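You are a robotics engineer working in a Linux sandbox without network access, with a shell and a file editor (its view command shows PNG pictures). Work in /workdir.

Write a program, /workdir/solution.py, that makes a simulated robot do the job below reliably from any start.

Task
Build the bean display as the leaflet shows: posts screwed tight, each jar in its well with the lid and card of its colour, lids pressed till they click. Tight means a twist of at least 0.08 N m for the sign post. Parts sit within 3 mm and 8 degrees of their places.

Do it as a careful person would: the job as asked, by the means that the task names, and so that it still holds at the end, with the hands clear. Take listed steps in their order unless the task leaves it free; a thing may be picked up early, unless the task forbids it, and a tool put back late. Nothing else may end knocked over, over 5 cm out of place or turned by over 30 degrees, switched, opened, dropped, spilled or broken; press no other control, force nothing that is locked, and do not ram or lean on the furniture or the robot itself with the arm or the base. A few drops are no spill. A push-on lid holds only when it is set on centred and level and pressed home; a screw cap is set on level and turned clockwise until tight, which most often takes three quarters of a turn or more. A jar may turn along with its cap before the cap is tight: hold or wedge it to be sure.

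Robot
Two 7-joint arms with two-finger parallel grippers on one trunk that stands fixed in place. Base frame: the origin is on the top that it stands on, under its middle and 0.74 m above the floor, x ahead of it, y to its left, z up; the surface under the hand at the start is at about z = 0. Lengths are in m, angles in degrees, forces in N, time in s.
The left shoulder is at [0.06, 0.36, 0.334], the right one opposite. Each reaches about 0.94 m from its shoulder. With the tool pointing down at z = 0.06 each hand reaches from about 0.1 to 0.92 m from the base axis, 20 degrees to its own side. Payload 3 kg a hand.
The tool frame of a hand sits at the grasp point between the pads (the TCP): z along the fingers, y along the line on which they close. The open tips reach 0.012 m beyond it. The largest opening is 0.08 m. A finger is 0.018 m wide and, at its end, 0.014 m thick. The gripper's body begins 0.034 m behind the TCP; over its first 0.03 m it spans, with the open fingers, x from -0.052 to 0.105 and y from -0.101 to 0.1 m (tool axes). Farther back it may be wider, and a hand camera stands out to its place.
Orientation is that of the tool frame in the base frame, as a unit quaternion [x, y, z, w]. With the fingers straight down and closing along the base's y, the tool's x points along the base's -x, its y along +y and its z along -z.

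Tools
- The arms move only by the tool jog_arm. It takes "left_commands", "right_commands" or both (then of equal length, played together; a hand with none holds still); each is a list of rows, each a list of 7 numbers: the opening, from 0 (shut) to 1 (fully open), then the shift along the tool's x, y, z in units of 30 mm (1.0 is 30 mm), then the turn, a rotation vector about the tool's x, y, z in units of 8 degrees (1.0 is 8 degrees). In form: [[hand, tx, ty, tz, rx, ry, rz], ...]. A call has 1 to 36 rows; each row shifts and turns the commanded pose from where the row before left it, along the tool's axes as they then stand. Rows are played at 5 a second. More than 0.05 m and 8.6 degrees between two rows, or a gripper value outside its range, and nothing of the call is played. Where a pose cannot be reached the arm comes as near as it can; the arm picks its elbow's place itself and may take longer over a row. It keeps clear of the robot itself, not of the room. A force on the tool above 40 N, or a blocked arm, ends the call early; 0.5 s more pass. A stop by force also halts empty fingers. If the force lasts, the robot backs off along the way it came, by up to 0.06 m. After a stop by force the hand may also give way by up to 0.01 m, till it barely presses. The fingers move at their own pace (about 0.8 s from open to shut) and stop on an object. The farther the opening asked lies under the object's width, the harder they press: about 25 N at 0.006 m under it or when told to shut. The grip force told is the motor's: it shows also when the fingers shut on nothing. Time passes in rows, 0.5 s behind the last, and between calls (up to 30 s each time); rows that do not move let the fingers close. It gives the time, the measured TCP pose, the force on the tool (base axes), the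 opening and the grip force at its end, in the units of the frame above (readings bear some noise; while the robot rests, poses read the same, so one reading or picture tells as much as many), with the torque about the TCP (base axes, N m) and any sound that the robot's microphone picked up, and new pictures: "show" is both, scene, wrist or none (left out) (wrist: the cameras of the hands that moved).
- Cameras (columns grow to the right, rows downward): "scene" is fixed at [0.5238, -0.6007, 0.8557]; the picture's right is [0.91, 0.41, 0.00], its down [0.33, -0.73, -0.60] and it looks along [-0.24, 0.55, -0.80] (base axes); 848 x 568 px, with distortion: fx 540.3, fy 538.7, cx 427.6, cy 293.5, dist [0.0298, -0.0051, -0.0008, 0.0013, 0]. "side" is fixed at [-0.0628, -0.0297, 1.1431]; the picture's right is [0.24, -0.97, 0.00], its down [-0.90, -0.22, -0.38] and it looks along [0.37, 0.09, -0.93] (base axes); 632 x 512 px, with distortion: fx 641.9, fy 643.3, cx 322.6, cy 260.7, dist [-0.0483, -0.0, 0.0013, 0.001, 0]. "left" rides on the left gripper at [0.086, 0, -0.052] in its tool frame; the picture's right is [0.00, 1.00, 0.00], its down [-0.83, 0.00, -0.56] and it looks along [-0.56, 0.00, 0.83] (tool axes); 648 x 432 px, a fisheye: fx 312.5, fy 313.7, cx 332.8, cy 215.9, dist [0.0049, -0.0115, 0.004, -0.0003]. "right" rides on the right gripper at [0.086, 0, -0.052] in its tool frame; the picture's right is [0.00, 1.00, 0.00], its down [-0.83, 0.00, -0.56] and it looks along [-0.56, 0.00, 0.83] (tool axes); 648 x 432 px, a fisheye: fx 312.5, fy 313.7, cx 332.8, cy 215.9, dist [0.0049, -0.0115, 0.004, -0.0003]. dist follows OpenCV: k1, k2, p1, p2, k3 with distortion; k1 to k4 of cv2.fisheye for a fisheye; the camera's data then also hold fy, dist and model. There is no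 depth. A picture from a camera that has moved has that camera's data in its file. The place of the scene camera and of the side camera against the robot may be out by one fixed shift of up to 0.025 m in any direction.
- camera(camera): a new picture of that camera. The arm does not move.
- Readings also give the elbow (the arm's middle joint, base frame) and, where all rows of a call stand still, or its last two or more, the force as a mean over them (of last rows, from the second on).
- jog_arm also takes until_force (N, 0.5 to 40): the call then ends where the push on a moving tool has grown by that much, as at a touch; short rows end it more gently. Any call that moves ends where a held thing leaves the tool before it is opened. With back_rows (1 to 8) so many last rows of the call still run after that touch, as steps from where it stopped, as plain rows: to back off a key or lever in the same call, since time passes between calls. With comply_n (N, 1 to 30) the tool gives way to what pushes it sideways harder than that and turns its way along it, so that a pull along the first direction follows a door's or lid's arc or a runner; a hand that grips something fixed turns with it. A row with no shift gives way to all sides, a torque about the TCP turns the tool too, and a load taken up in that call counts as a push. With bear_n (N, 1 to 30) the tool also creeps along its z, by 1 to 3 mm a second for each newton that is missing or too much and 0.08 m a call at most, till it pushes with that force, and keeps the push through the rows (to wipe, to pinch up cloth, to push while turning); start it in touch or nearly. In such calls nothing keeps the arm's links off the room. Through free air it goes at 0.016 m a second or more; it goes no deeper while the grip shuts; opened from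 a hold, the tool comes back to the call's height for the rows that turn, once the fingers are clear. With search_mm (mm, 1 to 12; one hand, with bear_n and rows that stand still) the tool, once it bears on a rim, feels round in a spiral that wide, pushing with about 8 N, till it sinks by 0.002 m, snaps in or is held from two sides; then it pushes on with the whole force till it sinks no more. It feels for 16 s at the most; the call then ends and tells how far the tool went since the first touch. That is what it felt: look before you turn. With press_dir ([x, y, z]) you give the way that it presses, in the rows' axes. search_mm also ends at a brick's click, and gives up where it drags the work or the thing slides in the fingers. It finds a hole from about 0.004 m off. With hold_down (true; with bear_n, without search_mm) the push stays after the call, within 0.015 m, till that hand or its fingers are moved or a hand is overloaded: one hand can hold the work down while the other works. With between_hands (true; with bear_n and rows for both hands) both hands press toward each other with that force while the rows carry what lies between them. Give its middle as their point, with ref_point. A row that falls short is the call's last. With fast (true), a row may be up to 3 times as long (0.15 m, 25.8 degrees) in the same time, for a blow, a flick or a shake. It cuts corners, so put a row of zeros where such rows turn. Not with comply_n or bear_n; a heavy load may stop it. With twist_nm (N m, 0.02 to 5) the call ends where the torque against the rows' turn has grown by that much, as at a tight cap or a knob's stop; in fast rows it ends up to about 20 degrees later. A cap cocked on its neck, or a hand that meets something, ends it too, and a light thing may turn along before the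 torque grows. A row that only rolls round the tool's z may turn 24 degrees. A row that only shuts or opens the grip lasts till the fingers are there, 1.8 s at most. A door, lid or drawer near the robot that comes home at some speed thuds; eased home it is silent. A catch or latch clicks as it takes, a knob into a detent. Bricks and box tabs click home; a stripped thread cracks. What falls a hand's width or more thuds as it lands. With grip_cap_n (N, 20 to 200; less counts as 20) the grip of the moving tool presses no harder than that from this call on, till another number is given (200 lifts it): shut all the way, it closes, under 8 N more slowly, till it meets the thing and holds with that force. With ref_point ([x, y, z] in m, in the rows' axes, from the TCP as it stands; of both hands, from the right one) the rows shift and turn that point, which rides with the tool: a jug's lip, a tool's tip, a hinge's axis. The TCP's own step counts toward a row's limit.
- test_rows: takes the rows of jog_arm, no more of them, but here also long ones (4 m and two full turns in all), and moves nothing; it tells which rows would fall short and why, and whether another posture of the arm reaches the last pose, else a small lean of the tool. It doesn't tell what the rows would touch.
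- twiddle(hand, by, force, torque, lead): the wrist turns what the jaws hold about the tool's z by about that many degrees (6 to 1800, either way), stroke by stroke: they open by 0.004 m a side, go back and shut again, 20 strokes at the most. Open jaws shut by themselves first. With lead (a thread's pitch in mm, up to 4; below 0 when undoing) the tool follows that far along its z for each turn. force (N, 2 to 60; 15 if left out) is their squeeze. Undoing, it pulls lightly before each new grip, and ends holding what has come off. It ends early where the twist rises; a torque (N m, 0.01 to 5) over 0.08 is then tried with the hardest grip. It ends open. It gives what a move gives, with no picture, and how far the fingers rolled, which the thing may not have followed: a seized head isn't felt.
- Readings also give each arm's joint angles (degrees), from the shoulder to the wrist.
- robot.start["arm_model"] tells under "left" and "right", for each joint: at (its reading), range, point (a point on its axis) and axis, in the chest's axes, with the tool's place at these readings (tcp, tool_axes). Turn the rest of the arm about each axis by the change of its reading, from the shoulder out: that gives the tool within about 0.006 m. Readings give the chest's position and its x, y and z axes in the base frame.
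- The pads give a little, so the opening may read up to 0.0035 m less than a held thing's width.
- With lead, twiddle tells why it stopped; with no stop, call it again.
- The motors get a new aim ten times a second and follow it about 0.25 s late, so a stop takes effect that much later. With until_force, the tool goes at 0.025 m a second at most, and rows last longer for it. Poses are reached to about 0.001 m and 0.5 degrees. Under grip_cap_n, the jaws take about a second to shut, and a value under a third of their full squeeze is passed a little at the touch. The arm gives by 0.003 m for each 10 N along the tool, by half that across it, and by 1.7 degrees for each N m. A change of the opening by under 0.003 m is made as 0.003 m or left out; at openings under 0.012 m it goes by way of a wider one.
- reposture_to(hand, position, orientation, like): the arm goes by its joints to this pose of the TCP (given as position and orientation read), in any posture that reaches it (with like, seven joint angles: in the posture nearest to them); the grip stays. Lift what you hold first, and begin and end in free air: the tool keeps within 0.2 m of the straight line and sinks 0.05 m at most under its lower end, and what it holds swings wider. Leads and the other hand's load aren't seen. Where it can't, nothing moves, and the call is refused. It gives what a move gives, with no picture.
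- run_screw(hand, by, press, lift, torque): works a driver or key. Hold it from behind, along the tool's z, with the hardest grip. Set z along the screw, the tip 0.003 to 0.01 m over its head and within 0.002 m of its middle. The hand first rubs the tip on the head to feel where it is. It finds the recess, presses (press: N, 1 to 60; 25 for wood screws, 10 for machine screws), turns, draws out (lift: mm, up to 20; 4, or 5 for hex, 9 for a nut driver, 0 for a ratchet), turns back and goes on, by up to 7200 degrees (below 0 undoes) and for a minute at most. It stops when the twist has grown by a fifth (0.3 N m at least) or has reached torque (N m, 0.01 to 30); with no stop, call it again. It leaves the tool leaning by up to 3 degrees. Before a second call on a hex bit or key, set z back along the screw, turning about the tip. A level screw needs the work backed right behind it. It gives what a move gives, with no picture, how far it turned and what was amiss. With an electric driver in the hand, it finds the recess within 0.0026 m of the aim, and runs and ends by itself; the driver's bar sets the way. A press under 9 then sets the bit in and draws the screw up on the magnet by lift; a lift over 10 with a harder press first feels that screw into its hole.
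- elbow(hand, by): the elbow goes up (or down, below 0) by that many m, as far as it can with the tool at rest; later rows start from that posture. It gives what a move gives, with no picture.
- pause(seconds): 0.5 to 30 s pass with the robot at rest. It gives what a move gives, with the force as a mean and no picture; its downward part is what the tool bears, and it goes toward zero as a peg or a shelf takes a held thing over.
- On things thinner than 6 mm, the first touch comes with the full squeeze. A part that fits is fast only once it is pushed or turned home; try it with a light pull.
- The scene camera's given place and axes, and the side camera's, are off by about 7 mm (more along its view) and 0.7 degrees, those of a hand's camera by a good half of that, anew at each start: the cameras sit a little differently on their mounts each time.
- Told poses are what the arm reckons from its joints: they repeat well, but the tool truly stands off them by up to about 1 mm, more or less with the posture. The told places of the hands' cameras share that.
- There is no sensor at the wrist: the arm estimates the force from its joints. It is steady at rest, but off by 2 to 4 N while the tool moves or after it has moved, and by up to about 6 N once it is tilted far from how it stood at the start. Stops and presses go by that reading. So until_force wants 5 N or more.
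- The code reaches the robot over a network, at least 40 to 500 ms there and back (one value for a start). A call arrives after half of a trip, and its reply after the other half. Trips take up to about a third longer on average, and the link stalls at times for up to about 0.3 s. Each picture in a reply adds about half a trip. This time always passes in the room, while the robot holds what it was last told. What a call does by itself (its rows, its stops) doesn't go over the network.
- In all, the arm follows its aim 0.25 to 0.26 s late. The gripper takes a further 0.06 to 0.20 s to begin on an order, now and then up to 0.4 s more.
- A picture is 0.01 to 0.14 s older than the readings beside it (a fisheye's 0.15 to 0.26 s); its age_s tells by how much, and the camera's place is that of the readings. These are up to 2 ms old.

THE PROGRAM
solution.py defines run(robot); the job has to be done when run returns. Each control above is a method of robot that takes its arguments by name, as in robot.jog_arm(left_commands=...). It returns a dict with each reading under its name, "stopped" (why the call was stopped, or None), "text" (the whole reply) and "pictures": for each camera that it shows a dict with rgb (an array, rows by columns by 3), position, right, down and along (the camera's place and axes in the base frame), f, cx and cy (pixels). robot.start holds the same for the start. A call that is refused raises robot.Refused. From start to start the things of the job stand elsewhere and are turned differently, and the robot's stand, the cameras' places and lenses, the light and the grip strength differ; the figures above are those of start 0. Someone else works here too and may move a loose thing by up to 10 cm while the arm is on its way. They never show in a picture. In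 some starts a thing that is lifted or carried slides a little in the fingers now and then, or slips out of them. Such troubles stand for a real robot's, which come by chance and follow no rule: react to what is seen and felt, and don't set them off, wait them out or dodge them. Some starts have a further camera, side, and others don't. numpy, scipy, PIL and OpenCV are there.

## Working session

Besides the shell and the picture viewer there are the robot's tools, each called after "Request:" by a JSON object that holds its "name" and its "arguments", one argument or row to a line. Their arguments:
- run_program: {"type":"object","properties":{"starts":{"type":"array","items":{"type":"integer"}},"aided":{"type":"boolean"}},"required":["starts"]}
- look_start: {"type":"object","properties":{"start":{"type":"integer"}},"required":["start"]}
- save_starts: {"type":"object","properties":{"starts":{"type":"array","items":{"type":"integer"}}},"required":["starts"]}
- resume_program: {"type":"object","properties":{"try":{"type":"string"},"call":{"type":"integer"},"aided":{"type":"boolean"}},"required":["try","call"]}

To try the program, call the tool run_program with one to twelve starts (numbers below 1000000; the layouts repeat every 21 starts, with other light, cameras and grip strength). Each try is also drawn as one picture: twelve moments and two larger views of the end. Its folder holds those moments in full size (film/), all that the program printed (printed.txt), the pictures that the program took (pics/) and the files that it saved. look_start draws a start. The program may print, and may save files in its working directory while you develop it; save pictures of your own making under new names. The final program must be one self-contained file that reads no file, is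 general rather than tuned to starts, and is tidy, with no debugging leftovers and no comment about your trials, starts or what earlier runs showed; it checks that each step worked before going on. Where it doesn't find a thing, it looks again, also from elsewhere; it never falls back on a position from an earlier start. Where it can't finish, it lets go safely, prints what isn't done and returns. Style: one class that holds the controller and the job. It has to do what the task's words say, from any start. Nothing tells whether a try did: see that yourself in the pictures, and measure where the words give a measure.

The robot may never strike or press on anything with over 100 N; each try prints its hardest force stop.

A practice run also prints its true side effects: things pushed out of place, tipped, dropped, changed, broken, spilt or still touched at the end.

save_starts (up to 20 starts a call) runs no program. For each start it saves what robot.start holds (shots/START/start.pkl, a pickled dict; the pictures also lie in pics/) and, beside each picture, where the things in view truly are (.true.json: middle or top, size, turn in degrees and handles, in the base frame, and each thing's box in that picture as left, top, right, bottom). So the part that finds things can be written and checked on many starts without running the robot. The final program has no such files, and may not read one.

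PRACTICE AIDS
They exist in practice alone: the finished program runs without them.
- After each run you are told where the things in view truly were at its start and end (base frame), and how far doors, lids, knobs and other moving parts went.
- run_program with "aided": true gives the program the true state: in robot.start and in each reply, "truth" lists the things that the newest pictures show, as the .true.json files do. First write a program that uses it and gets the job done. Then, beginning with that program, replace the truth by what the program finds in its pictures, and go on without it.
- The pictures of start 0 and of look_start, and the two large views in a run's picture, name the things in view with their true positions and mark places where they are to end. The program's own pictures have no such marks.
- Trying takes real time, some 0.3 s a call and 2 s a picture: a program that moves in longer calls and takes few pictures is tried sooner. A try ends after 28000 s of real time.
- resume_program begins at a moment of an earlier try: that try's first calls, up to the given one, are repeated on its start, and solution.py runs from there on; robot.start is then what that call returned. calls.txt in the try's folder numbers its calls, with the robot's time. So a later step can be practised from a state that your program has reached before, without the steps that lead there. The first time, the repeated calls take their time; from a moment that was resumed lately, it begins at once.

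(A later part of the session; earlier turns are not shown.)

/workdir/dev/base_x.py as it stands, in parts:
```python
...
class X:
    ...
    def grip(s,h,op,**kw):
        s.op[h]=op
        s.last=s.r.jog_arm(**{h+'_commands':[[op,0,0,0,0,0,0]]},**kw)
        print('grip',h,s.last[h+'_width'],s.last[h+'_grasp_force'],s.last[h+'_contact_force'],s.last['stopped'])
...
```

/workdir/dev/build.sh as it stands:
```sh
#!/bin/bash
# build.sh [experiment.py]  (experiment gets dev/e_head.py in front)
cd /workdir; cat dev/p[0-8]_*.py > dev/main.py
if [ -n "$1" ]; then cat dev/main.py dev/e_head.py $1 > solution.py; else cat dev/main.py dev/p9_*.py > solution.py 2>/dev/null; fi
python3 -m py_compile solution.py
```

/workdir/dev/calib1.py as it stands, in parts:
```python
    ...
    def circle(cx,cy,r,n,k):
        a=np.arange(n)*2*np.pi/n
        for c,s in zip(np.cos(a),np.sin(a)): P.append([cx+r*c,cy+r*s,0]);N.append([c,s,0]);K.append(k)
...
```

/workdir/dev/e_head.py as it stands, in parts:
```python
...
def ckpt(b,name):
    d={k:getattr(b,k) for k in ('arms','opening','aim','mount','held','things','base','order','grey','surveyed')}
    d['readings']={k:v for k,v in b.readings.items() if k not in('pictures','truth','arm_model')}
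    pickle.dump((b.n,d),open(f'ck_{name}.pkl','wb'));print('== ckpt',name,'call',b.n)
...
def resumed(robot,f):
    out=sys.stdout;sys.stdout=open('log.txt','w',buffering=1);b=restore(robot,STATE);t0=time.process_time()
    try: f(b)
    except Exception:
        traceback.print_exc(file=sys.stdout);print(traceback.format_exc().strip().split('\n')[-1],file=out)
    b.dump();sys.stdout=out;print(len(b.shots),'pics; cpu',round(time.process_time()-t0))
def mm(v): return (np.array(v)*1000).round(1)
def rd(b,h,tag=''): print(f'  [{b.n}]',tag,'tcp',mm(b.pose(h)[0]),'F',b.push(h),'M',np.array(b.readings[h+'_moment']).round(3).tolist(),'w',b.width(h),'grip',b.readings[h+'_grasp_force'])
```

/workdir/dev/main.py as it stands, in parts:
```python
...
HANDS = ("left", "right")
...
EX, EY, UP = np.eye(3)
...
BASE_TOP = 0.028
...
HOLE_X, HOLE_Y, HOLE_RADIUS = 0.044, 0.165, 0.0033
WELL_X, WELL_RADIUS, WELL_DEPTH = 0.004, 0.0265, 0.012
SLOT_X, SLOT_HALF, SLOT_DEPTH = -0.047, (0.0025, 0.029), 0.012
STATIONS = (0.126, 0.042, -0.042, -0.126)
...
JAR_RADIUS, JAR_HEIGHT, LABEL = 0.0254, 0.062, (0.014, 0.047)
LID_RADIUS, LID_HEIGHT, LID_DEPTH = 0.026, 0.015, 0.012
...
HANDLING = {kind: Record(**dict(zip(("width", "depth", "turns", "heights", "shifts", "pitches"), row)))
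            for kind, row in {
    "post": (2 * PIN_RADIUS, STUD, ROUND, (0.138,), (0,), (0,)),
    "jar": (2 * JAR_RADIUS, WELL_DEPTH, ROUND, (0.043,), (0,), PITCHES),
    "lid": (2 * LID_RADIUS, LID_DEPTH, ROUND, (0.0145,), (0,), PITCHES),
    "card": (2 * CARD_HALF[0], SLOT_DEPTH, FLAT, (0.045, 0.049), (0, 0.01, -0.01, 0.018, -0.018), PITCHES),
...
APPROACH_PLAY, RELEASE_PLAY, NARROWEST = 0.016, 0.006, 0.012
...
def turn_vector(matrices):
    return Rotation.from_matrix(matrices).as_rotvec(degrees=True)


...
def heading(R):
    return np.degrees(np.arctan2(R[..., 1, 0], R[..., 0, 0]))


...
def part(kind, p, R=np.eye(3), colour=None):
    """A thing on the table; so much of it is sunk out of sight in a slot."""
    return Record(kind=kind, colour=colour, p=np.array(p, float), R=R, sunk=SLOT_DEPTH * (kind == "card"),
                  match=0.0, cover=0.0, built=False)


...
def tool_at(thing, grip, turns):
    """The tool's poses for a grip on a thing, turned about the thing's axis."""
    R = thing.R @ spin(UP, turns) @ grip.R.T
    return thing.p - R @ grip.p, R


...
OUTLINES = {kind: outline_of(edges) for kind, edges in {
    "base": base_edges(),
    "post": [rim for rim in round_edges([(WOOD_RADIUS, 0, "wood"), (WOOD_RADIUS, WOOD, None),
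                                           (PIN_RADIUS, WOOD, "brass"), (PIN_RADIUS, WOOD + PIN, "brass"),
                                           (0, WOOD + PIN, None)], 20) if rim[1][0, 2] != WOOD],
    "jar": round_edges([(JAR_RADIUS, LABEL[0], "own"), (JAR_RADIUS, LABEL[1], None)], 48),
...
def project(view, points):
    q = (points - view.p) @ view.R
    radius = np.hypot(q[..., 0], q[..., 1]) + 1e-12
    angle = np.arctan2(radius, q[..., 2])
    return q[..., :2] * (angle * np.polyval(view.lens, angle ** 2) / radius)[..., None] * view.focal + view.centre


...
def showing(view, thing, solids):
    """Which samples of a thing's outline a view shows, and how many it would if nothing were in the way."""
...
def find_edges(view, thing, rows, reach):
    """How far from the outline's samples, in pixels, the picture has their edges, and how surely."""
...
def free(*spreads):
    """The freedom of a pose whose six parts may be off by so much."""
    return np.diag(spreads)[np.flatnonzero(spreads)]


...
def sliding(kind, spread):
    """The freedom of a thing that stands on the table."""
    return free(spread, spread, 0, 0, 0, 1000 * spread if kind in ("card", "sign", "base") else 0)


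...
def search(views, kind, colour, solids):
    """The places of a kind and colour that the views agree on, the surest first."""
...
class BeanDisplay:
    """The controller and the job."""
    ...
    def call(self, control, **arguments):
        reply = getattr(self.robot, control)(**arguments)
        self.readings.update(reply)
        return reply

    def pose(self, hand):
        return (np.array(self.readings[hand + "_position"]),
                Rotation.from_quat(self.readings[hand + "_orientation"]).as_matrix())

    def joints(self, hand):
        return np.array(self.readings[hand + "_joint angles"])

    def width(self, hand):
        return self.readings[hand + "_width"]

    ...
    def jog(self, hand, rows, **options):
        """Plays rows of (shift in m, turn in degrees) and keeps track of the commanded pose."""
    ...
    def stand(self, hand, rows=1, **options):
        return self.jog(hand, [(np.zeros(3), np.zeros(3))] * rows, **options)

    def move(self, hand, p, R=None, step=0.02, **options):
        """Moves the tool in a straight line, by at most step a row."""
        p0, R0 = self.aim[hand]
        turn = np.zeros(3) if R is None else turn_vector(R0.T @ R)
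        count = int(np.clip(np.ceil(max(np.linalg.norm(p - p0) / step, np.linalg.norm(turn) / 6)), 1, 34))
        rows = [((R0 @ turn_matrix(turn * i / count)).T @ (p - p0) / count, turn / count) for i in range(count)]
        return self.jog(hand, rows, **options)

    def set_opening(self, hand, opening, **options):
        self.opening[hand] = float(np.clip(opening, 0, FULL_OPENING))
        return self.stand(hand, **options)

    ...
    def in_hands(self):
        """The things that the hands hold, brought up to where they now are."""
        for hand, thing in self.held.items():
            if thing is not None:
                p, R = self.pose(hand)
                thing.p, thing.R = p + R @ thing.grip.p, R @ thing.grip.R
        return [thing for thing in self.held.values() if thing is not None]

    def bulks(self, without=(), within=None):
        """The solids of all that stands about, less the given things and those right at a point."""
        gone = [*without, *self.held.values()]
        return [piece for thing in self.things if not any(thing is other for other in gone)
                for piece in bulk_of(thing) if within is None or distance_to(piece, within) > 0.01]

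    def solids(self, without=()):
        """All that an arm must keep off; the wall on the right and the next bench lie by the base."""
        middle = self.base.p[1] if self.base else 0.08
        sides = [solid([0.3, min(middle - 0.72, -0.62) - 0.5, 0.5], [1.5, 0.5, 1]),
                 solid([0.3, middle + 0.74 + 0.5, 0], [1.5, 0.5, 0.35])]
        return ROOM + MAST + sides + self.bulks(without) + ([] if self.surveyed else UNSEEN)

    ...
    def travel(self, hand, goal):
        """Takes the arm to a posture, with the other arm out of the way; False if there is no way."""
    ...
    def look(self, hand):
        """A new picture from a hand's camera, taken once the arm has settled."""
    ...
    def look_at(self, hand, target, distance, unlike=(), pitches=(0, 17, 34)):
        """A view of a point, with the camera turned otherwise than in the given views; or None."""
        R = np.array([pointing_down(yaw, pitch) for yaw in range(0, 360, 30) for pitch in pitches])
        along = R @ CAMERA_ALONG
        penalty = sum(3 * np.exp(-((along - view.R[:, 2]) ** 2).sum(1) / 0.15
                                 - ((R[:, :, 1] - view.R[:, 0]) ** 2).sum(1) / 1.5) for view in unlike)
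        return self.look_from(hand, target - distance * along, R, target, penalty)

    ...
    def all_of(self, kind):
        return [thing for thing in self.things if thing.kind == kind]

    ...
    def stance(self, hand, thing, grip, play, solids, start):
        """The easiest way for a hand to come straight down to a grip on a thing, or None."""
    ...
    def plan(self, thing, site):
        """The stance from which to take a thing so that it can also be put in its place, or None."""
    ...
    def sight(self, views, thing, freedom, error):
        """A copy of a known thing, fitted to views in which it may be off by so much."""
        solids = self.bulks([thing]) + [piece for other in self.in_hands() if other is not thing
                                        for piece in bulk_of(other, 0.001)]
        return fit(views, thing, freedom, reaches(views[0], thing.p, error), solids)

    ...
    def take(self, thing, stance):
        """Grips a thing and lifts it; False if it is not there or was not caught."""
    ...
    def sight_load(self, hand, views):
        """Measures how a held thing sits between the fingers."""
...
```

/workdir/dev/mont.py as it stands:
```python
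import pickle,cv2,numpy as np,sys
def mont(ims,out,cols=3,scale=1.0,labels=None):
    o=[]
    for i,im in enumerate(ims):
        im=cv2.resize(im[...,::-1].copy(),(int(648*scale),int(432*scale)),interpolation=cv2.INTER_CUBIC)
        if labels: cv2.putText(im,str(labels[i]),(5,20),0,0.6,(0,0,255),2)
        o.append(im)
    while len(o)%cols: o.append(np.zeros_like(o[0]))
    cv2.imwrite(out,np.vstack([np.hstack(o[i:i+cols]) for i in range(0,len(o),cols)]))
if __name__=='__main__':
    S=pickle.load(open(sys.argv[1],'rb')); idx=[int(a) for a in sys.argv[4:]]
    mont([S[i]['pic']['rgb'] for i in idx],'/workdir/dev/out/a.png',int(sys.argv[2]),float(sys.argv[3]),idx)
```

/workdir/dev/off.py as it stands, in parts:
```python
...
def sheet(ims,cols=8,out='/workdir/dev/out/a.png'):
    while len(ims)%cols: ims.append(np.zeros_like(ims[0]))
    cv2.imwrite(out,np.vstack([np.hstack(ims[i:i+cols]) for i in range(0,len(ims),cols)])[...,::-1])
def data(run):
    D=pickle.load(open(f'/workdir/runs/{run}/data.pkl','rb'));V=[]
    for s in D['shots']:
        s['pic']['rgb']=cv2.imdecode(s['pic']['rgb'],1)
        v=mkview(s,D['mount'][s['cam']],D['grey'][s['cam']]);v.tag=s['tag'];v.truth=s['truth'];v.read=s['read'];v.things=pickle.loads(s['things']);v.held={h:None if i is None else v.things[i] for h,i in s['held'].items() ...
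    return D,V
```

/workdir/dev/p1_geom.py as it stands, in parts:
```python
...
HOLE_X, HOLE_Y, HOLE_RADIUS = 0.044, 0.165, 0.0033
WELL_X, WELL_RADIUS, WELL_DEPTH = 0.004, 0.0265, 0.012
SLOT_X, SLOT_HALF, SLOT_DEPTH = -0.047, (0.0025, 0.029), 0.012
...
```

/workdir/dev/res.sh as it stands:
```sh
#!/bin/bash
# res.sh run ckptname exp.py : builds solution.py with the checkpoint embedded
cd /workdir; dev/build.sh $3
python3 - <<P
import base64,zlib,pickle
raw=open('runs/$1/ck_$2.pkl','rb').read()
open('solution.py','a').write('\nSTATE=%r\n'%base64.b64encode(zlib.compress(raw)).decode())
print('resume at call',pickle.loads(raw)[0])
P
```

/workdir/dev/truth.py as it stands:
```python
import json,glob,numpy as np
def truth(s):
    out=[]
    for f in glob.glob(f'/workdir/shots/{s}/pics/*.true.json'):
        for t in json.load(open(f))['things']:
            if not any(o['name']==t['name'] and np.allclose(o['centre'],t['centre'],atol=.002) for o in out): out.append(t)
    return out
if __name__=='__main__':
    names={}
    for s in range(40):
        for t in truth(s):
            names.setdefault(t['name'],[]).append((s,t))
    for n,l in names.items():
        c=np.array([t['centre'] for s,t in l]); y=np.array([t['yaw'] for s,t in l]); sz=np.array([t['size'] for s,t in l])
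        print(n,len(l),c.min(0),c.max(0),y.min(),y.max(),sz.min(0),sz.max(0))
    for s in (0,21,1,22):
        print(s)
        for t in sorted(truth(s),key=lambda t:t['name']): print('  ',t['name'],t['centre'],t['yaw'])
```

```bash
cd /workdir && cat runs/010_start13/log.txt; ls runs/010_start13
```

```text
== ckpt survey call 46
right True
  [56] lifted tcp [418.3 207.5 220.7] F [ 0.7 -0.1 -0.4] M [-0.03, -0.07, -0.24] w 0.0079 grip 31.9
  load post match 0.59 cover 0.79 shift(tool) [-1.6  0.8  0.1] turn [-0.17 -0.54 -0.  ] doubt [0.3 1.2 0.4]
  host base match 1.0 cover 0.25 shift [ 0.1 -0.1  0. ] yaw 0.03 doubt [0.3 0.2 0. ]
== ckpt hover call 59
target [298.7 144.1 165.8]
  [61] over tcp [298.4 143.8 179.5] F [-1.1  0.1  1.1] M [-0.1, -0.38, -0.15] w 0.0079 grip 32.0
   [62] jog_arm stopped: stopped in row 9 (right hand): the force on the tool changed by as much as was asked; the commanded pose now lies on the row's line, as far along as the tool got
  [62] down tcp [298.6 144.  168.6] F [ 0.  -0.3  1.4] M [0.09, -0.14, -0.15] w 0.0079 grip 32.3
clock: 130.9
left_position: [0.3026, 0.4673, 0.2688]
left_orientation: [0.0, 0.957, 0.0, -0.292]
left_contact_force: [-0.4, 1.0, 0.1]
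left_moment: [-0.03, 0.02, 0.07]
left_width: 0.0799
left_grasp_force: 0.1
left_joint angles: [-14.1, -24.4, -2.6, 151.8, -10.1, 85.5, -12.5]
left_elbow: [0.0049, 0.3501, 0.6559]
right_position: [0.2986, 0.144, 0.1686]
right_orientation: [-0.607, 0.794, -0.004, -0.002]
right_contact_force: [0.0, -0.3, 1.4]
right_moment: [0.09, -0.14, -0.15]
right_width: 0.0079
right_grasp_force: 32.3
right_joint angles: [63.1, 15.0, 1.7, 125.1, -1.1, 40.3, -9.3]
right_elbow: [0.131, -0.2148, 0.618]
right joints allow a turn about the tool's z of: [160.0, -230.0]
chest position: [0.0001, 0.0, 0.334]
chest axes: [[1.0, 0.0, 0.0], [0.0, 1.0, 0.0], [0.0, 0.0, 1.0]]
stopped in row 9 (right hand): the force on the tool changed by as much as was asked; the commanded pose now lies on the row's line, as far along as the tool got
  [63] look tcp [298.6 144.  168.6] F [ 0.  -0.4  1.4] M [0.08, -0.15, -0.15] w 0.0079 grip 31.9
== ckpt down call 63
clock: 195.4
left_position: [0.3026, 0.4673, 0.2688]
left_orientation: [0.0, 0.957, 0.0, -0.292]
left_contact_force: [-0.2, 1.2, -0.1]
left_mean force: [-0.16, 1.19, -0.09]
left_moment: [-0.01, 0.06, 0.1]
left_width: 0.0799
left_grasp_force: 0.0
left_joint angles: [-14.1, -24.4, -2.7, 151.8, -10.1, 85.5, -12.5]
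left_elbow: [0.0049, 0.3501, 0.6559]
right_position: [0.2998, 0.1451, 0.1668]
right_orientation: [0.542, 0.84, -0.001, -0.004]
right_contact_force: [-0.3, -0.2, 0.4]
right_mean force: [-0.28, 0.0, 0.61]
right_moment: [-0.03, -0.09, -0.29]
right_width: 0.0148
right_grasp_force: 0.1
right_joint angles: [99.1, 18.6, -34.8, 124.7, 16.8, 41.0, 118.6]
right_elbow: [0.0803, -0.19, 0.612]
chest position: [0.0001, 0.0, 0.334]
chest axes: [[1.0, 0.0, 0.0], [0.0, 1.0, 0.0], [0.0, 0.0, 1.0]]
fingers rolled: 1040.0
strokes: 7
  [64] twiddled tcp [299.8 145.1 166.8] F [-0.3 -0.2  0.4] M [-0.03, -0.09, -0.29] w 0.0148 grip 0.1
== ckpt tw call 65
calls.txt
ck_down.pkl
ck_hover.pkl
ck_survey.pkl
ck_tw.pkl
data.pkl
film
film.png
log.txt
pics
printed.txt
solution.py
```

```bash
cd /workdir && cat > dev/show.py <<'E'
from off import *
# show.py run idx... : raw views with outline overlay of things near the hand
D,V=data(sys.argv[1]);ims=[]
for i in sys.argv[2:]:
    raw=i.endswith('r');v=V[int(i.rstrip('r'))]
    b=BeanDisplay.__new__(BeanDisplay);b.things=v.things;b.held={h:None for h in HANDS}
    im=cv2.resize(np.clip(v.rgb*1.15,0,255).astype(np.uint8),None,fx=1.25,fy=1.25,interpolation=cv2.INTER_CUBIC)
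    for t in [] if raw else v.things:
        if t.kind in OUTLINES and np.linalg.norm(t.p-v.p)<.35:
            rows,n=showing(v,t,b.bulks([t]))
            if len(rows)>5:
                off,sure,_=find_edges(v,t,rows,2.5)
                for u,o,s in zip(project(v,OUTLINES[t.kind].point[rows]@t.R.T+t.p),off,sure):
                    cv2.circle(im,tuple((((u+.5)*1.25-.5)*16).astype(int)),10,(0,255,255) if s>.4 and abs(o)<1.5 else (255,0,255),-1,cv2.LINE_AA,4)
    cv2.putText(im,f'{i} call {v.tag} {v.hand}',(5,20),0,.6,(255,255,0),1);ims.append(im)
sheet(ims,min(2,len(ims)))
E
python3 dev/show.py 010_start13 -5 -4 -2r -1r
```

```text
(no output)
```

View /workdir/dev/out/a.png

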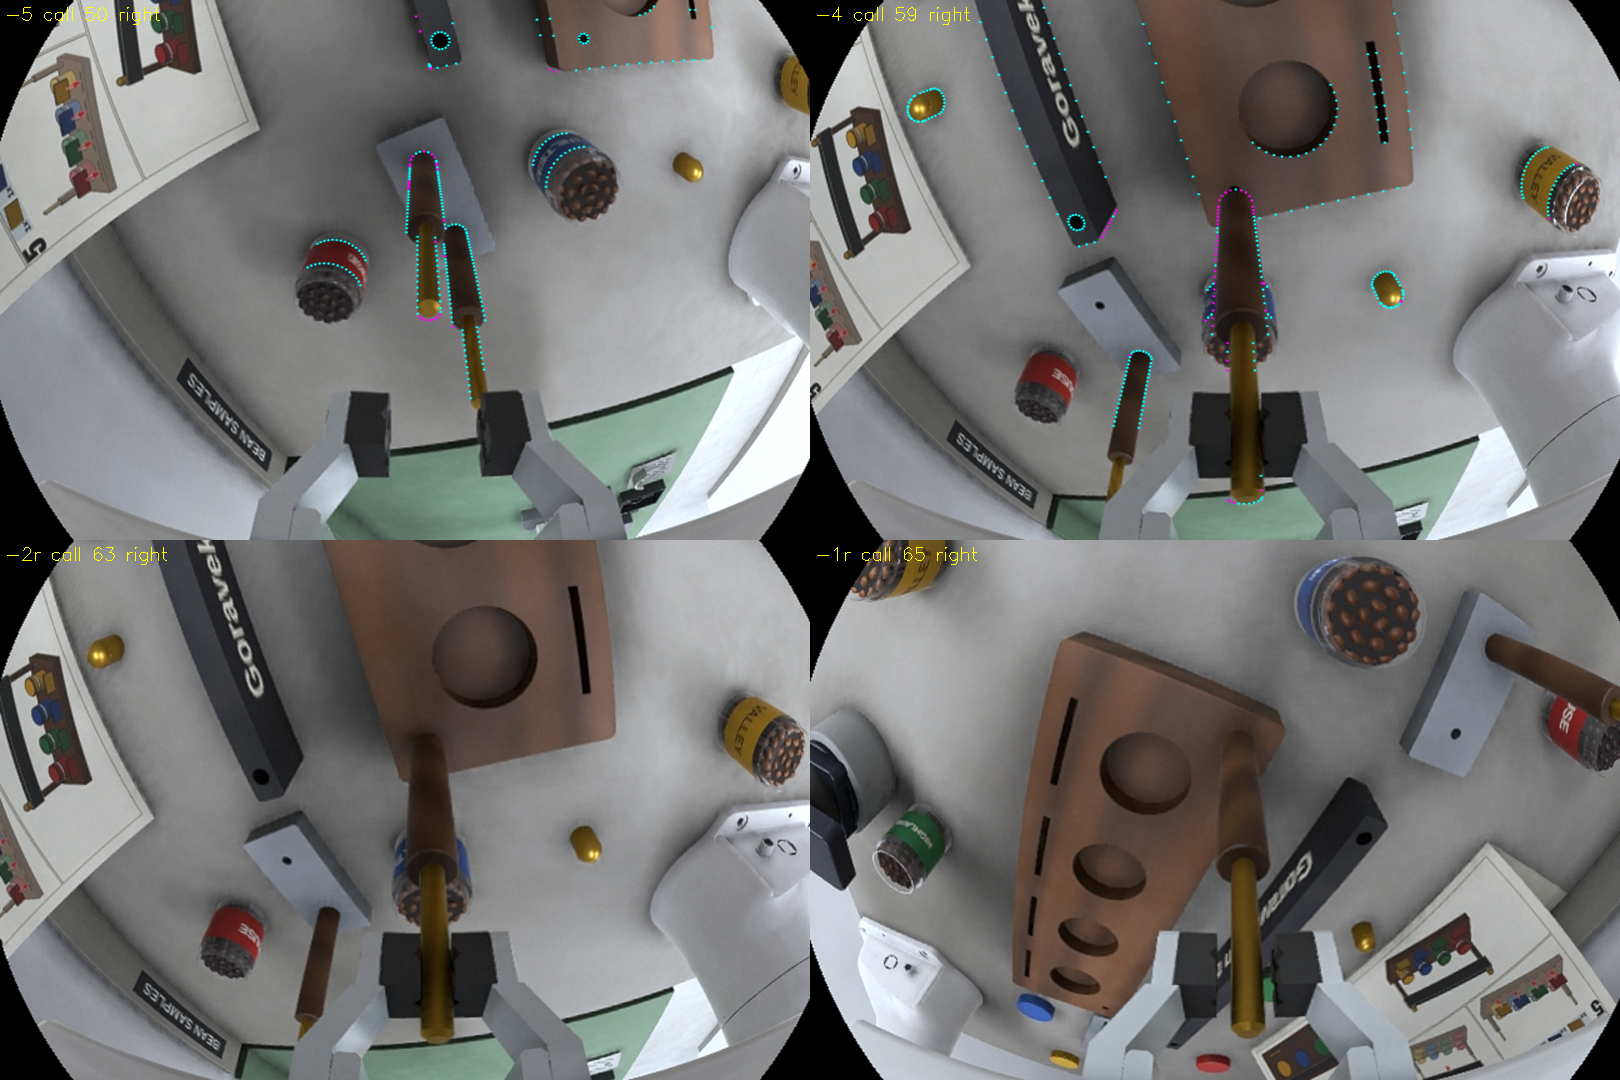

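```bash
cd /workdir && cat > dev/e2.py <<'E'
def short(r): print('   ',{k:v for k,v in r.items() if not k.startswith(('left','right_j','right_e','chest','pictures','text','arm_model'))})
def run(robot):
    def f(b):
        h='right'
        print(mm(b.base.p),heading(b.base.R))
        for i in range(2):
            r=b.call('twiddle',hand=h,by=1800,force=20,torque=0.12,lead=1.0);short(r);print(r['text'].split('\n')[-3:])
        b.aim[h]=b.pose(h);b.opening[h]=b.width(h);b.look(h)
        b.set_opening(h,0.016)
        b.jog(h,[(np.zeros(3),np.array([0,0,-20.]))]*3)
        b.set_opening(h,0);b.stand(h,3);rd(b,h,'shut')
        for i in range(6):
            r=b.jog(h,[(np.zeros(3),np.array([0,0,3.]))]*2+[(np.zeros(3),np.zeros(3))]*2);rd(b,h,'turn')
        r=b.jog(h,[(np.zeros(3),np.array([0,0,3.]))]*10,twist_nm=0.1);short(r)
        b.set_opening(h,0.016);b.stand(h,2);rd(b,h,'open')
        p,R=b.pose(h)
        b.move(h,p+0.05*UP);b.look(h)
        b.set_opening(h,0)
        b.move(h,p+0.03*UP);b.move(h,p+0.02*UP,step=.001,until_force=5);rd(b,h,'touch top')
        b.move(h,p+0.06*UP)
    resumed(robot,f)
E
dev/res.sh 010_start13 tw dev/e2.py
```

```text
resume at call 65
```

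Request:
{"name": "resume_program", "arguments": {
  "try": "010_start13",
  "call": 65
}}

```text
start 13: the program ran to its end; ended at 256 s after 22 calls; force stops 0; side effects: none; picture: runs/011_start13/film.png
truly, at the start (base frame, m): house blend jar middle [0.509, 0.275, 0.031], turned -98.0 degrees; house blend card middle [0.31, -0.359, 0.028], turned -90.0 degrees; highland coffee jar middle [0.089, -0.038, 0.031], turned 169.0 degrees; highland coffee card middle [0.31, -0.279, 0.028], turned -90.0 degrees; filter coffee jar middle [0.319, 0.236, 0.031], turned -143.0 degrees; filter coffee card middle [0.366, -0.359, 0.028], turned -90.0 degrees; valley coffee jar middle [0.066, 0.187, 0.031], turned -122.0 degrees; valley coffee card middle [0.366, -0.279, 0.028], turned -90.0 degrees; brass finial middle [0.485, 0.022, 0.013], turned 95.0 degrees; brass finial middle [0.206, 0.257, 0.013], turned 137.0 degrees; header sign middle [0.387, -0.034, 0.023], turned -91.0 degrees; jar lid middle [0.491, -0.339, 0.008], turned -136.0 degrees; jar lid middle [0.451, -0.082, 0.008], turned -129.0 degrees; jar lid middle [0.217, -0.303, 0.008], turned -55.0 degrees; jar lid middle [0.277, -0.502, 0.008], turned -155.0 degrees; sign post middle [0.41, 0.268, 0.09], turned -81.0 degrees
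truly, at the end (base frame, m): house blend jar middle [0.509, 0.275, 0.031], turned -98.0 degrees; house blend card middle [0.31, -0.359, 0.028], turned -90.0 degrees; highland coffee jar middle [0.089, -0.038, 0.031], turned 169.0 degrees; highland coffee card middle [0.31, -0.279, 0.028], turned -90.0 degrees; filter coffee jar middle [0.319, 0.236, 0.031], turned -143.0 degrees; filter coffee card middle [0.366, -0.359, 0.028], turned -90.0 degrees; valley coffee jar middle [0.066, 0.187, 0.031], turned -122.0 degrees; valley coffee card middle [0.366, -0.279, 0.028], turned -90.0 degrees; brass finial middle [0.485, 0.022, 0.013], turned 95.0 degrees; brass finial middle [0.206, 0.257, 0.013], turned 137.0 degrees; header sign middle [0.387, -0.034, 0.023], turned -91.0 degrees; jar lid middle [0.491, -0.339, 0.008], turned -136.0 degrees; jar lid middle [0.451, -0.082, 0.008], turned -129.0 degrees; jar lid middle [0.217, -0.303, 0.008], turned -55.0 degrees; jar lid middle [0.277, -0.502, 0.008], turned -155.0 degrees; sign post middle [0.41, 0.268, 0.09], turned -81.0 degrees
2 pics; cpu 0
```

```bash
cd /workdir && cat runs/011*/log.txt
```

```text
[254.3 -19.9   0.3] -0.0812525631822802
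   [66] twiddle stopped: the twist at the wrist rose to the torque asked for
    {'stopped': 'the twist at the wrist rose to the torque asked for', 'clock': 217.5, 'right_position': [0.3, 0.1452, 0.1667], 'right_orientation': [-0.672, 0.741, 0.0, -0.001], 'right_contact_force': [-1.1, -0.1, 1.6], 'right_mean force': [-1.09, -0.05, 1.63], 'right_moment': [-0.03, -0.2, -0.22], 'right_width': 0.0148, 'right_grasp_force': 0.0, 'fingers rolled': 22.0, 'strokes': 2}
['fingers rolled: 22.0', 'strokes: 2', 'stopped: the twist at the wrist rose to the torque asked for']
   [67] twiddle stopped: the twist at the wrist rose to the torque asked for
    {'stopped': 'the twist at the wrist rose to the torque asked for', 'clock': 228.6, 'right_position': [0.3, 0.1453, 0.1666], 'right_orientation': [-0.647, 0.762, 0.0, 0.0], 'right_contact_force': [-1.1, -0.3, 0.5], 'right_mean force': [-1.07, -0.26, 0.5], 'right_moment': [0.11, -0.14, -0.3], 'right_width': 0.0148, 'right_grasp_force': 0.0, 'fingers rolled': 2.0, 'strokes': 2}
['fingers rolled: 2.0', 'strokes: 2', 'stopped: the twist at the wrist rose to the torque asked for']
  [72] shut tcp [299.6 145.5 166.3] F [-1.5 -0.3  0.9] M [0.01, -0.17, -0.16] w 0.0077 grip 31.1
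  [73] turn tcp [299.5 145.5 166.3] F [-1.4  0.1  0.6] M [0.06, -0.14, -0.2] w 0.0079 grip 32.5
  [74] turn tcp [299.4 145.6 166.3] F [-1.5 -0.1 -0.1] M [-0.01, -0.33, -0.16] w 0.0079 grip 31.5
  [75] turn tcp [299.9 145.5 166.3] F [-0.6  1.4  1.7] M [-0.04, -0.28, -0.21] w 0.0079 grip 32.1
  [76] turn tcp [300.1 145.3 166.2] F [-1.5 -0.9  1.6] M [0.0, -0.21, -0.08] w 0.0077 grip 32.2
  [77] turn tcp [300.  145.4 166.2] F [-0.4  0.9  0.4] M [-0.16, -0.22, 0.02] w 0.0077 grip 32.0
  [78] turn tcp [300.  145.6 166.2] F [-0.9  0.1  1.2] M [-0.06, -0.08, -0.16] w 0.0079 grip 32.4
   [79] jog_arm stopped: stopped in row 2 (right hand): the torque grew by the amount asked; the commanded pose is now the measured one
    {'stopped': 'stopped in row 2 (right hand): the torque grew by the amount asked; the commanded pose is now the measured one', 'clock': 244.9, 'right_position': [0.3001, 0.1456, 0.1662], 'right_orientation': [0.788, -0.616, 0.001, 0.001], 'right_contact_force': [-1.8, 1.2, -0.1], 'right_moment': [-0.26, -0.21, -0.24], 'right_width': 0.0079, 'right_grasp_force': 31.9, "right joints allow a turn about the tool's z of": [190.0, -210.0], 'stopped in row 2 (right hand)': 'the torque grew by the amount asked; the commanded pose is now the measured one'}
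  [81] open tcp [300.1 145.6 166.2] F [-0.7  1.1  0.1] M [-0.22, -0.14, -0.24] w 0.0158 grip 0.2
   [86] jog_arm stopped: stopped in row 8 (right hand): the force on the tool changed by as much as was asked; the commanded pose now lies on the row's line, as far along as the tool got
  [86] touch top tcp [300.2 146.2 192.6] F [-0.2 -0.3  4.1] M [0.03, -0.12, -0.21] w 0.0 grip 24.9
```

```bash
cd /workdir
cat > dev/e_lib.py <<'E'
def short(r): print('   ',{k:v for k,v in r.items() if not k.startswith(('left','right','chest','pictures','text','arm_model'))})
def load(b,hand,v):
    thing=b.held[hand]
    s=b.sight_load(hand,[v]);tcp,axes=b.pose(hand)
    print('  load',thing.kind,'match',round(s.match,2),'cover',round(s.cover,2),'shift(tool)',mm((s.p-thing.p)@axes),'turn',turn_vector(s.R@thing.R.T)@axes,'doubt',mm(getattr(s,'doubt',np.zeros(3))[:3]))
    return Record(p=(s.p-tcp)@axes,R=axes.T@s.R)
def hover(b,hand,site,host,gap=0.008,use=True):
    thing=b.held[hand];how=HANDLING[thing.kind]
    put=b.stance(hand,site,thing.grip,RELEASE_PLAY,b.solids(),b.joints(hand))
    assert b.travel(hand,put.above)
    p,R=tool_at(site,thing.grip,put.turn)
    b.move(hand,p+(how.depth+gap)*UP,R,step=.012)
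    v=b.look(hand)
    g=load(b,hand,v)
    if use: thing.grip=g
    hs=b.sight([v],host,free(.001,.001,0,0,0,.2 if host.kind=='base' else 0),.003)
    print('  host',host.kind,'match',round(hs.match,2),'cover',round(hs.cover,2),'shift',mm(hs.p-host.p),'yaw',round(heading(hs.R)-heading(host.R),2),'doubt',mm(hs.doubt[:3]))
    turn=hs.R@host.R.T
    seen=part(site.kind,hs.p+turn@(site.p-host.p),turn@site.R)
    return tool_at(seen,thing.grip,put.turn),put
def get(b,thing,site):
    for _ in range(3):
        st=b.plan(thing,site);h=st.hand
        ok=b.take(thing,st);print(thing.kind,thing.colour,h,ok,'pitch',round(np.degrees(np.arcsin(-st.grip.R[0,2]))));rd(b,h,'lifted')
        if ok: load(b,h,b.look(h));return h
        V=[b.look_at(h,thing.p+.02*UP,.3)];V.append(b.look_at(h,thing.p+.02*UP,.3,V))
        c=[t for t in search(V,thing.kind,thing.colour,[]) if all(np.linalg.norm(t.p-o.p)>.015 for o in b.all_of(thing.kind) if o is not thing)][0]
        print('  moved by',mm(c.p-thing.p),c.match);thing.p,thing.R=c.p,c.R
def letgo(b,h,site):
    t=b.held[h];b.in_hands();print('  thing at',mm(t.p),'site',mm(site.p));b.held[h]=None;t.built=True
    b.aim[h]=b.pose(h)
    b.set_opening(h,max(NARROWEST,HANDLING[t.kind].width+RELEASE_PLAY));b.stand(h,2);rd(b,h,'open')
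    p,R=b.pose(h);b.move(h,p+.02*UP,step=.005);b.move(h,p+.06*UP);t.p,t.R=site.p,site.R;t.sunk=SLOT_DEPTH*(t.kind=='card')
    s=b.sight([b.look(h)],t,free(.002,.002,.002,1,1,1 if t.kind in('card','sign') else 0),.004)
    print('  seen after',mm(s.p-site.p),turn_vector(s.R@site.R.T),round(s.match,2),round(s.cover,2))
def one(b,k,c): return [t for t in b.all_of(k) if t.colour==c][0]
E
sed -i 's#cat dev/main.py dev/e_head.py $1#cat dev/main.py dev/e_head.py dev/e_lib.py $1#' dev/build.sh
cat > dev/e3.py <<'E'
def run(robot):
    def f(b):
        h='right'
        for tq in (.12,.16,.2,.25,.32):
            r=b.call('twiddle',hand=h,by=180,force=20,torque=tq,lead=1.0);print(tq,end='');short(r)
        b.aim[h]=b.pose(h);b.opening[h]=b.width(h)
        post=b.held[h];letgo(b,h,b.site('post',None,HOLE_X,HOLE_Y,BASE_TOP));ckpt(b,'post1')
        for c,y in list(zip(b.order,STATIONS))[:2]:
            site=b.site('jar',c,WELL_X,y,BASE_TOP-WELL_DEPTH);h=get(b,one(b,'jar',c),site)
            (p,R),put=hover(b,h,site,b.base);print('target',mm(p))
            b.move(h,p+0.015*UP,R,step=.004)
            r=b.move(h,p-0.008*UP,R,step=.0015,until_force=6);rd(b,h,'down')
            letgo(b,h,site)
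        ckpt(b,'jars')
        jar=one(b,'jar','red');site=part('lid',jar.p+(JAR_HEIGHT-LID_DEPTH)*UP,colour='red');h=get(b,one(b,'lid','red'),site)
        (p,R),put=hover(b,h,site,jar);print('target',mm(p));ckpt(b,'lidhover')
        b.move(h,p+0.015*UP,R,step=.004)
        r=b.move(h,p-0.008*UP,R,step=.0015,until_force=6);rd(b,h,'down');short(r);b.look(h)
        r=b.stand(h,10,bear_n=28);short(r);rd(b,h,'pressed');print(r['text'])
        b.aim[h]=b.pose(h);b.look(h)
        letgo(b,h,site);ckpt(b,'lid1')
    resumed(robot,f)
E
dev/res.sh 010_start13 tw dev/e3.py
```

```text
resume at call 65
```

Request:
{"name": "resume_program", "arguments": {
  "try": "010_start13",
  "call": 65
}}

```text
start 13: the program ran to its end; ended at 403 s after 64 calls; force stops 0; side effects: none; picture: runs/012_start13/film.png
truly, at the start (base frame, m): house blend jar middle [0.509, 0.275, 0.031], turned -98.0 degrees; house blend card middle [0.31, -0.359, 0.028], turned -90.0 degrees; highland coffee jar middle [0.089, -0.038, 0.031], turned 169.0 degrees; highland coffee card middle [0.31, -0.279, 0.028], turned -90.0 degrees; filter coffee jar middle [0.319, 0.236, 0.031], turned -143.0 degrees; filter coffee card middle [0.366, -0.359, 0.028], turned -90.0 degrees; valley coffee jar middle [0.066, 0.187, 0.031], turned -122.0 degrees; valley coffee card middle [0.366, -0.279, 0.028], turned -90.0 degrees; brass finial middle [0.485, 0.022, 0.013], turned 95.0 degrees; brass finial middle [0.206, 0.257, 0.013], turned 137.0 degrees; header sign middle [0.387, -0.034, 0.023], turned -91.0 degrees; jar lid middle [0.491, -0.339, 0.008], turned -136.0 degrees; jar lid middle [0.451, -0.082, 0.008], turned -129.0 degrees; jar lid middle [0.217, -0.303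, 0.008], turned -55.0 degrees; jar lid middle [0.277, -0.502, 0.008], turned -155.0 degrees; sign post middle [0.41, 0.268, 0.09], turned -81.0 degrees
truly, at the end (base frame, m): house blend jar middle [0.259, 0.106, 0.045], turned 21.0 degrees; house blend card middle [0.31, -0.359, 0.028], turned -90.0 degrees; highland coffee jar middle [0.089, -0.038, 0.031], turned 169.0 degrees; highland coffee card middle [0.31, -0.279, 0.028], turned -90.0 degrees; filter coffee jar middle [0.319, 0.236, 0.031], turned -143.0 degrees; filter coffee card middle [0.366, -0.359, 0.028], turned -90.0 degrees; valley coffee jar middle [0.066, 0.187, 0.031], turned -122.0 degrees; valley coffee card middle [0.366, -0.279, 0.028], turned -90.0 degrees; brass finial middle [0.485, 0.022, 0.013], turned 95.0 degrees; brass finial middle [0.206, 0.257, 0.013], turned 137.0 degrees; header sign middle [0.387, -0.034, 0.023], turned -91.0 degrees; jar lid middle [0.491, -0.339, 0.008], turned -136.0 degrees; jar lid middle [0.451, -0.082, 0.008], turned -129.0 degrees; jar lid middle [0.217, -0.303, 0.008], turned -55.0 degrees; jar lid middle [0.277, -0.502, 0.008], turned -155.0 degrees; sign post middle [0.41, 0.268, 0.09], turned -81.0 degrees
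KeyError: None
14 pics; cpu 6
```

```bash
cd /workdir && cat runs/012*/log.txt | grep -v '^left_\|^chest' | sed 's/; the commanded pose.*//' | cut -c1-260
```

```text
   [66] twiddle stopped: the twist at the wrist rose to the torque asked for
0.12    {'stopped': 'the twist at the wrist rose to the torque asked for', 'clock': 217.6, 'fingers rolled': 22.0, 'strokes': 2}
0.16    {'stopped': None, 'clock': 243.7, 'fingers rolled': 180.0, 'strokes': 4}
0.2    {'stopped': None, 'clock': 263.2, 'fingers rolled': 180.0, 'strokes': 3}
0.25    {'stopped': None, 'clock': 284.2, 'fingers rolled': 180.0, 'strokes': 3}
0.32    {'stopped': None, 'clock': 301.7, 'fingers rolled': 180.0, 'strokes': 3}
  thing at [299.5 142.   30.2] site [298.5 145.1  28.3]
  [72] open tcp [300.7 140.7 167.7] F [-1.8  1.4  1.5] M [-0.15, -0.23, -0.24] w 0.0148 grip 0.1
  seen after [ 1.3  0.3 -1.6] [ 0.23 -0.08 -0.  ] 0.61 1.0
== ckpt post1 call 75
jar red right True pitch 0
  [85] lifted tcp [507.7 274.6 108.9] F [-0.5  0.5  0.5] M [0.07, -0.16, -0.32] w 0.0509 grip 31.8
  load jar match 0.92 cover 1.0 shift(tool) [-0.   0.2  0.1] turn [ 0.02 -0.31 -0.  ] doubt [0.2 0.3 0.7]
  load jar match 0.93 cover 1.0 shift(tool) [-0.2  0.2  0. ] turn [ 0.04 -0.33 -0.  ] doubt [0.3 0.2 0.7]
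  host base match 0.85 cover 0.41 shift [ 0.5 -1.2  0. ] yaw -0.12 doubt [0.1 0.2 0. ]
target [258.9 105.2  58.9]
   [94] jog_arm stopped: stopped in row 15 (right hand): the force on the tool changed by as much as was asked
  [94] down tcp [259.3 105.4  57.1] F [-0.9  0.   2.9] M [0.02, -0.37, -0.19] w 0.0509 grip 31.7
  thing at [259.6 105.3  14.5] site [258.4 106.1  16.3]
  [96] open tcp [259.3 105.4  57.1] F [-1.2  0.1  2.4] M [0.04, -0.36, -0.2] w 0.0571 grip 0.0
  seen after [ 1.5 -0.9 -0.6] [-0.    0.37 -0.  ] 1.0 1.0
jar green left False pitch -30
  [108] lifted tcp [ 88.6 -37.9 110. ] F [0.2 0.7 0.5] M [0.1, 0.09, -0.13] w 0.067 grip 0.1
  moved by [0.2 0.4 0. ] 0.972378526131312
jar green left False pitch -30
  [117] lifted tcp [ 88.9 -37.2 110. ] F [-0.4  0.5  1.4] M [-0.06, -0.07, 0.03] w 0.067 grip 0.0
  moved by [ 0.4 -0.1  0. ] 0.9522318708976454
jar green left False pitch -30
  [125] lifted tcp [ 89.2 -37.4 109.9] F [-0.6  0.4  1.2] M [0.0, -0.13, 0.11] w 0.067 grip 0.1
  moved by [-0.5  0.2  0. ] 0.9505298515160878
Traceback (most recent call last):
  File "solution.py", line 1216, in resumed
    try: f(b)
         ~^^^
  File "solution.py", line 1267, in f
    (p,R),put=hover(b,h,site,b.base);print('target',mm(p))
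              ~~~~~^^^^^^^^^^^^^^^^^
  File "solution.py", line 1229, in hover
    thing=b.held[hand];how=HANDLING[thing.kind]
          ~~~~~~^^^^^^
KeyError: None
```

```bash
cd /workdir && python3 dev/show.py 012_start13 0 3 4 5
```

```text
(no output)
```

View /workdir/dev/out/a.png

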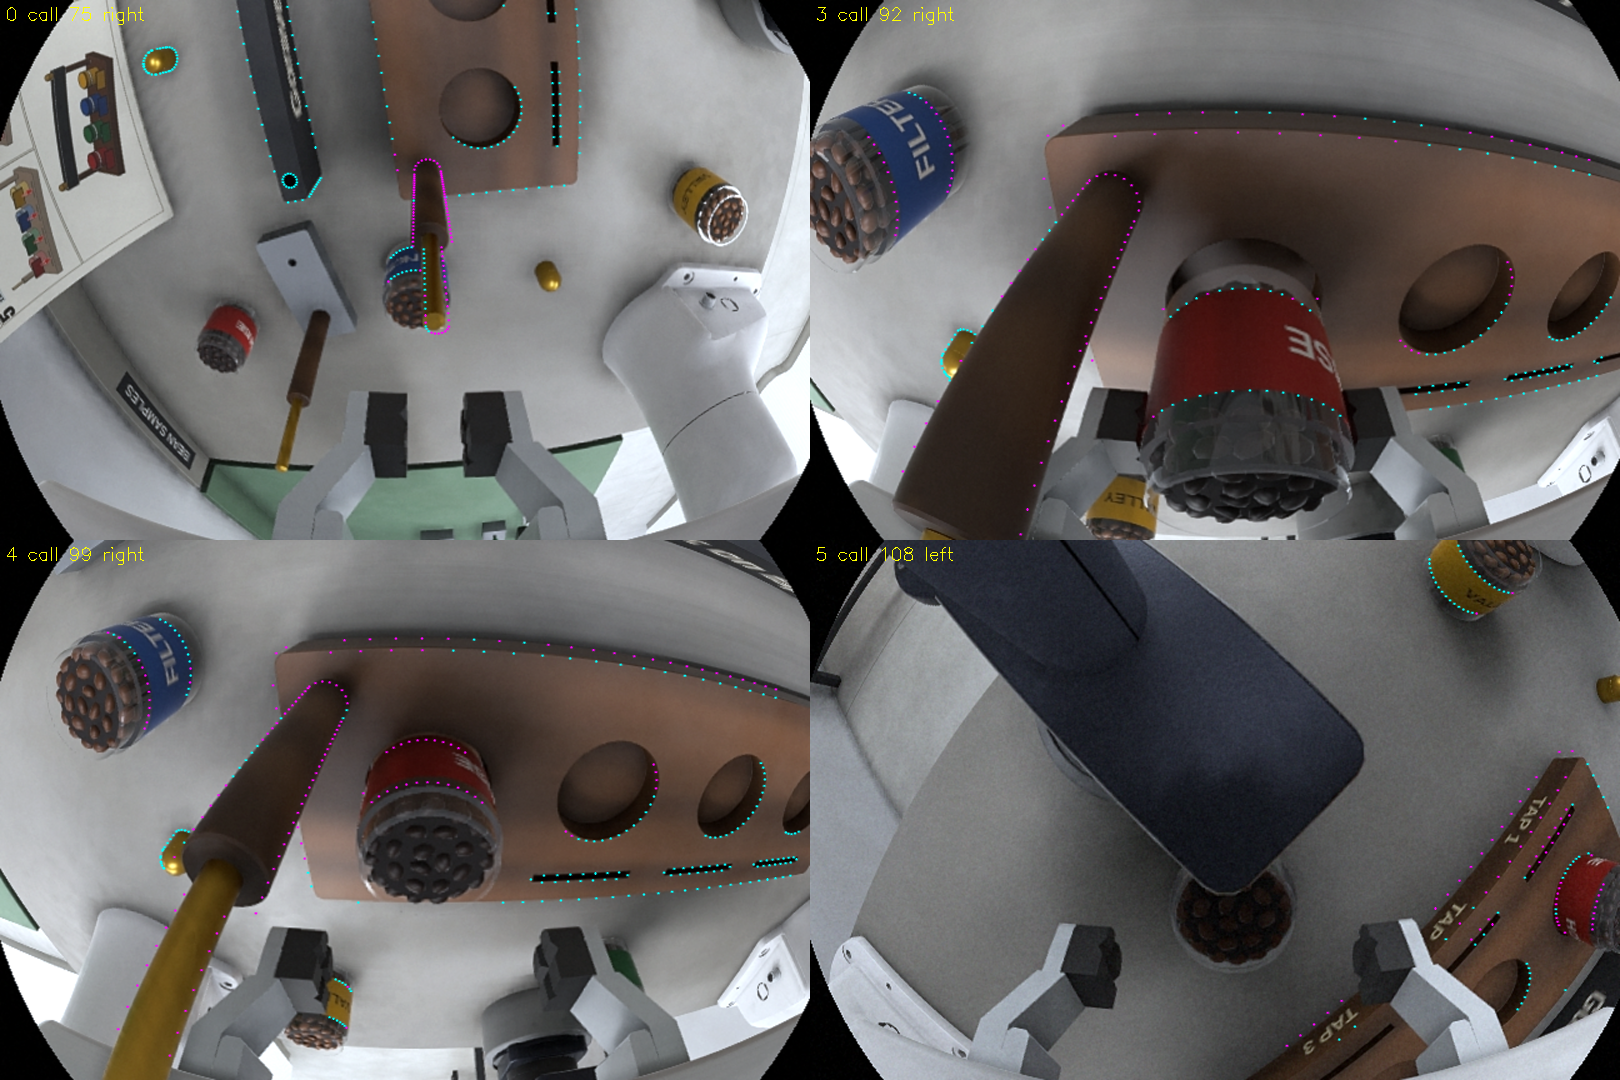

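```bash
cd /workdir
sed -i 's/WELL_X, WELL_RADIUS, WELL_DEPTH = 0.004, 0.0265, 0.012/WELL_X, WELL_RADIUS, WELL_DEPTH = 0.004, 0.0265, 0.014/' dev/p1_geom.py
cat > dev/e3.py <<'E'
def run(robot):
    def f(b):
        v=b.look_at('right',b.base.p+BASE_TOP*UP,.3)
        s=b.sight([v],b.base,sliding('base',.002),.004);print('base',mm(s.p-b.base.p),heading(s.R));b.base.p,b.base.R=s.p,s.R
        post=[t for t in b.all_of('post') if not t.built][0];site=b.site('post',None,HOLE_X,-HOLE_Y,BASE_TOP);h=get(b,post,site)
        (p,R),put=hover(b,h,site,b.base,use=False);print('target',mm(p))
        b.move(h,p+0.013*UP,R,step=.004)
        r=b.move(h,p-0.002*UP,R,step=.0015,until_force=6);rd(b,h,'down')
        if b.pose(h)[0][2]>p[2]+.006:
            r=b.stand(h,5,bear_n=8,search_mm=3);short(r);rd(b,h,'searched')
        for i in range(3):
            r=b.call('twiddle',hand=h,by=1500,force=20,torque=0.1,lead=1.0);short(r);rd(b,h)
            if r['stopped']: break
        letgo(b,h,site);ckpt(b,'post2')
        for c,y in [list(zip(b.order,STATIONS))[i] for i in (0,2)]:
            site=b.site('jar',c,WELL_X,y,BASE_TOP-WELL_DEPTH);h=get(b,one(b,'jar',c),site)
            (p,R),put=hover(b,h,site,b.base);print('target',mm(p))
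            b.move(h,p+0.017*UP,R,step=.004)
            r=b.move(h,p-0.008*UP,R,step=.0015,until_force=6);rd(b,h,'down')
            letgo(b,h,site)
        ckpt(b,'jars')
        for c in ('red','blue'):
            jar=one(b,'jar',c);site=part('lid',jar.p+(JAR_HEIGHT-LID_DEPTH)*UP,colour=c);h=get(b,one(b,'lid',c),site)
            (p,R),put=hover(b,h,site,jar);print('target',mm(p));ckpt(b,'lidhover'+c)
            b.move(h,p+0.015*UP,R,step=.004)
            r=b.move(h,p-0.008*UP,R,step=.0015,until_force=6);rd(b,h,'down');short(r);b.look(h)
            r=b.stand(h,10,bear_n=28);short(r);rd(b,h,'pressed');print(r['text'].split('\n')[-4:])
            b.aim[h]=b.pose(h);b.look(h);rd(b,h,'after')
            letgo(b,h,site);ckpt(b,'lid'+c)
    resumed(robot,f)
E
dev/res.sh 012_start13 post1 dev/e3.py
cat > dev/log.sh <<'E'
#!/bin/bash
cat /workdir/runs/$1*/log.txt | grep -v '^left_\|^chest' | sed 's/; the commanded pose[^,]*\(, as far along as the tool got\)\?//g; s/the force on the tool changed by as much as was asked/FORCE/g' | cut -c1-${2:-230}
E
chmod +x dev/log.sh
```

```text
resume at call 75
```

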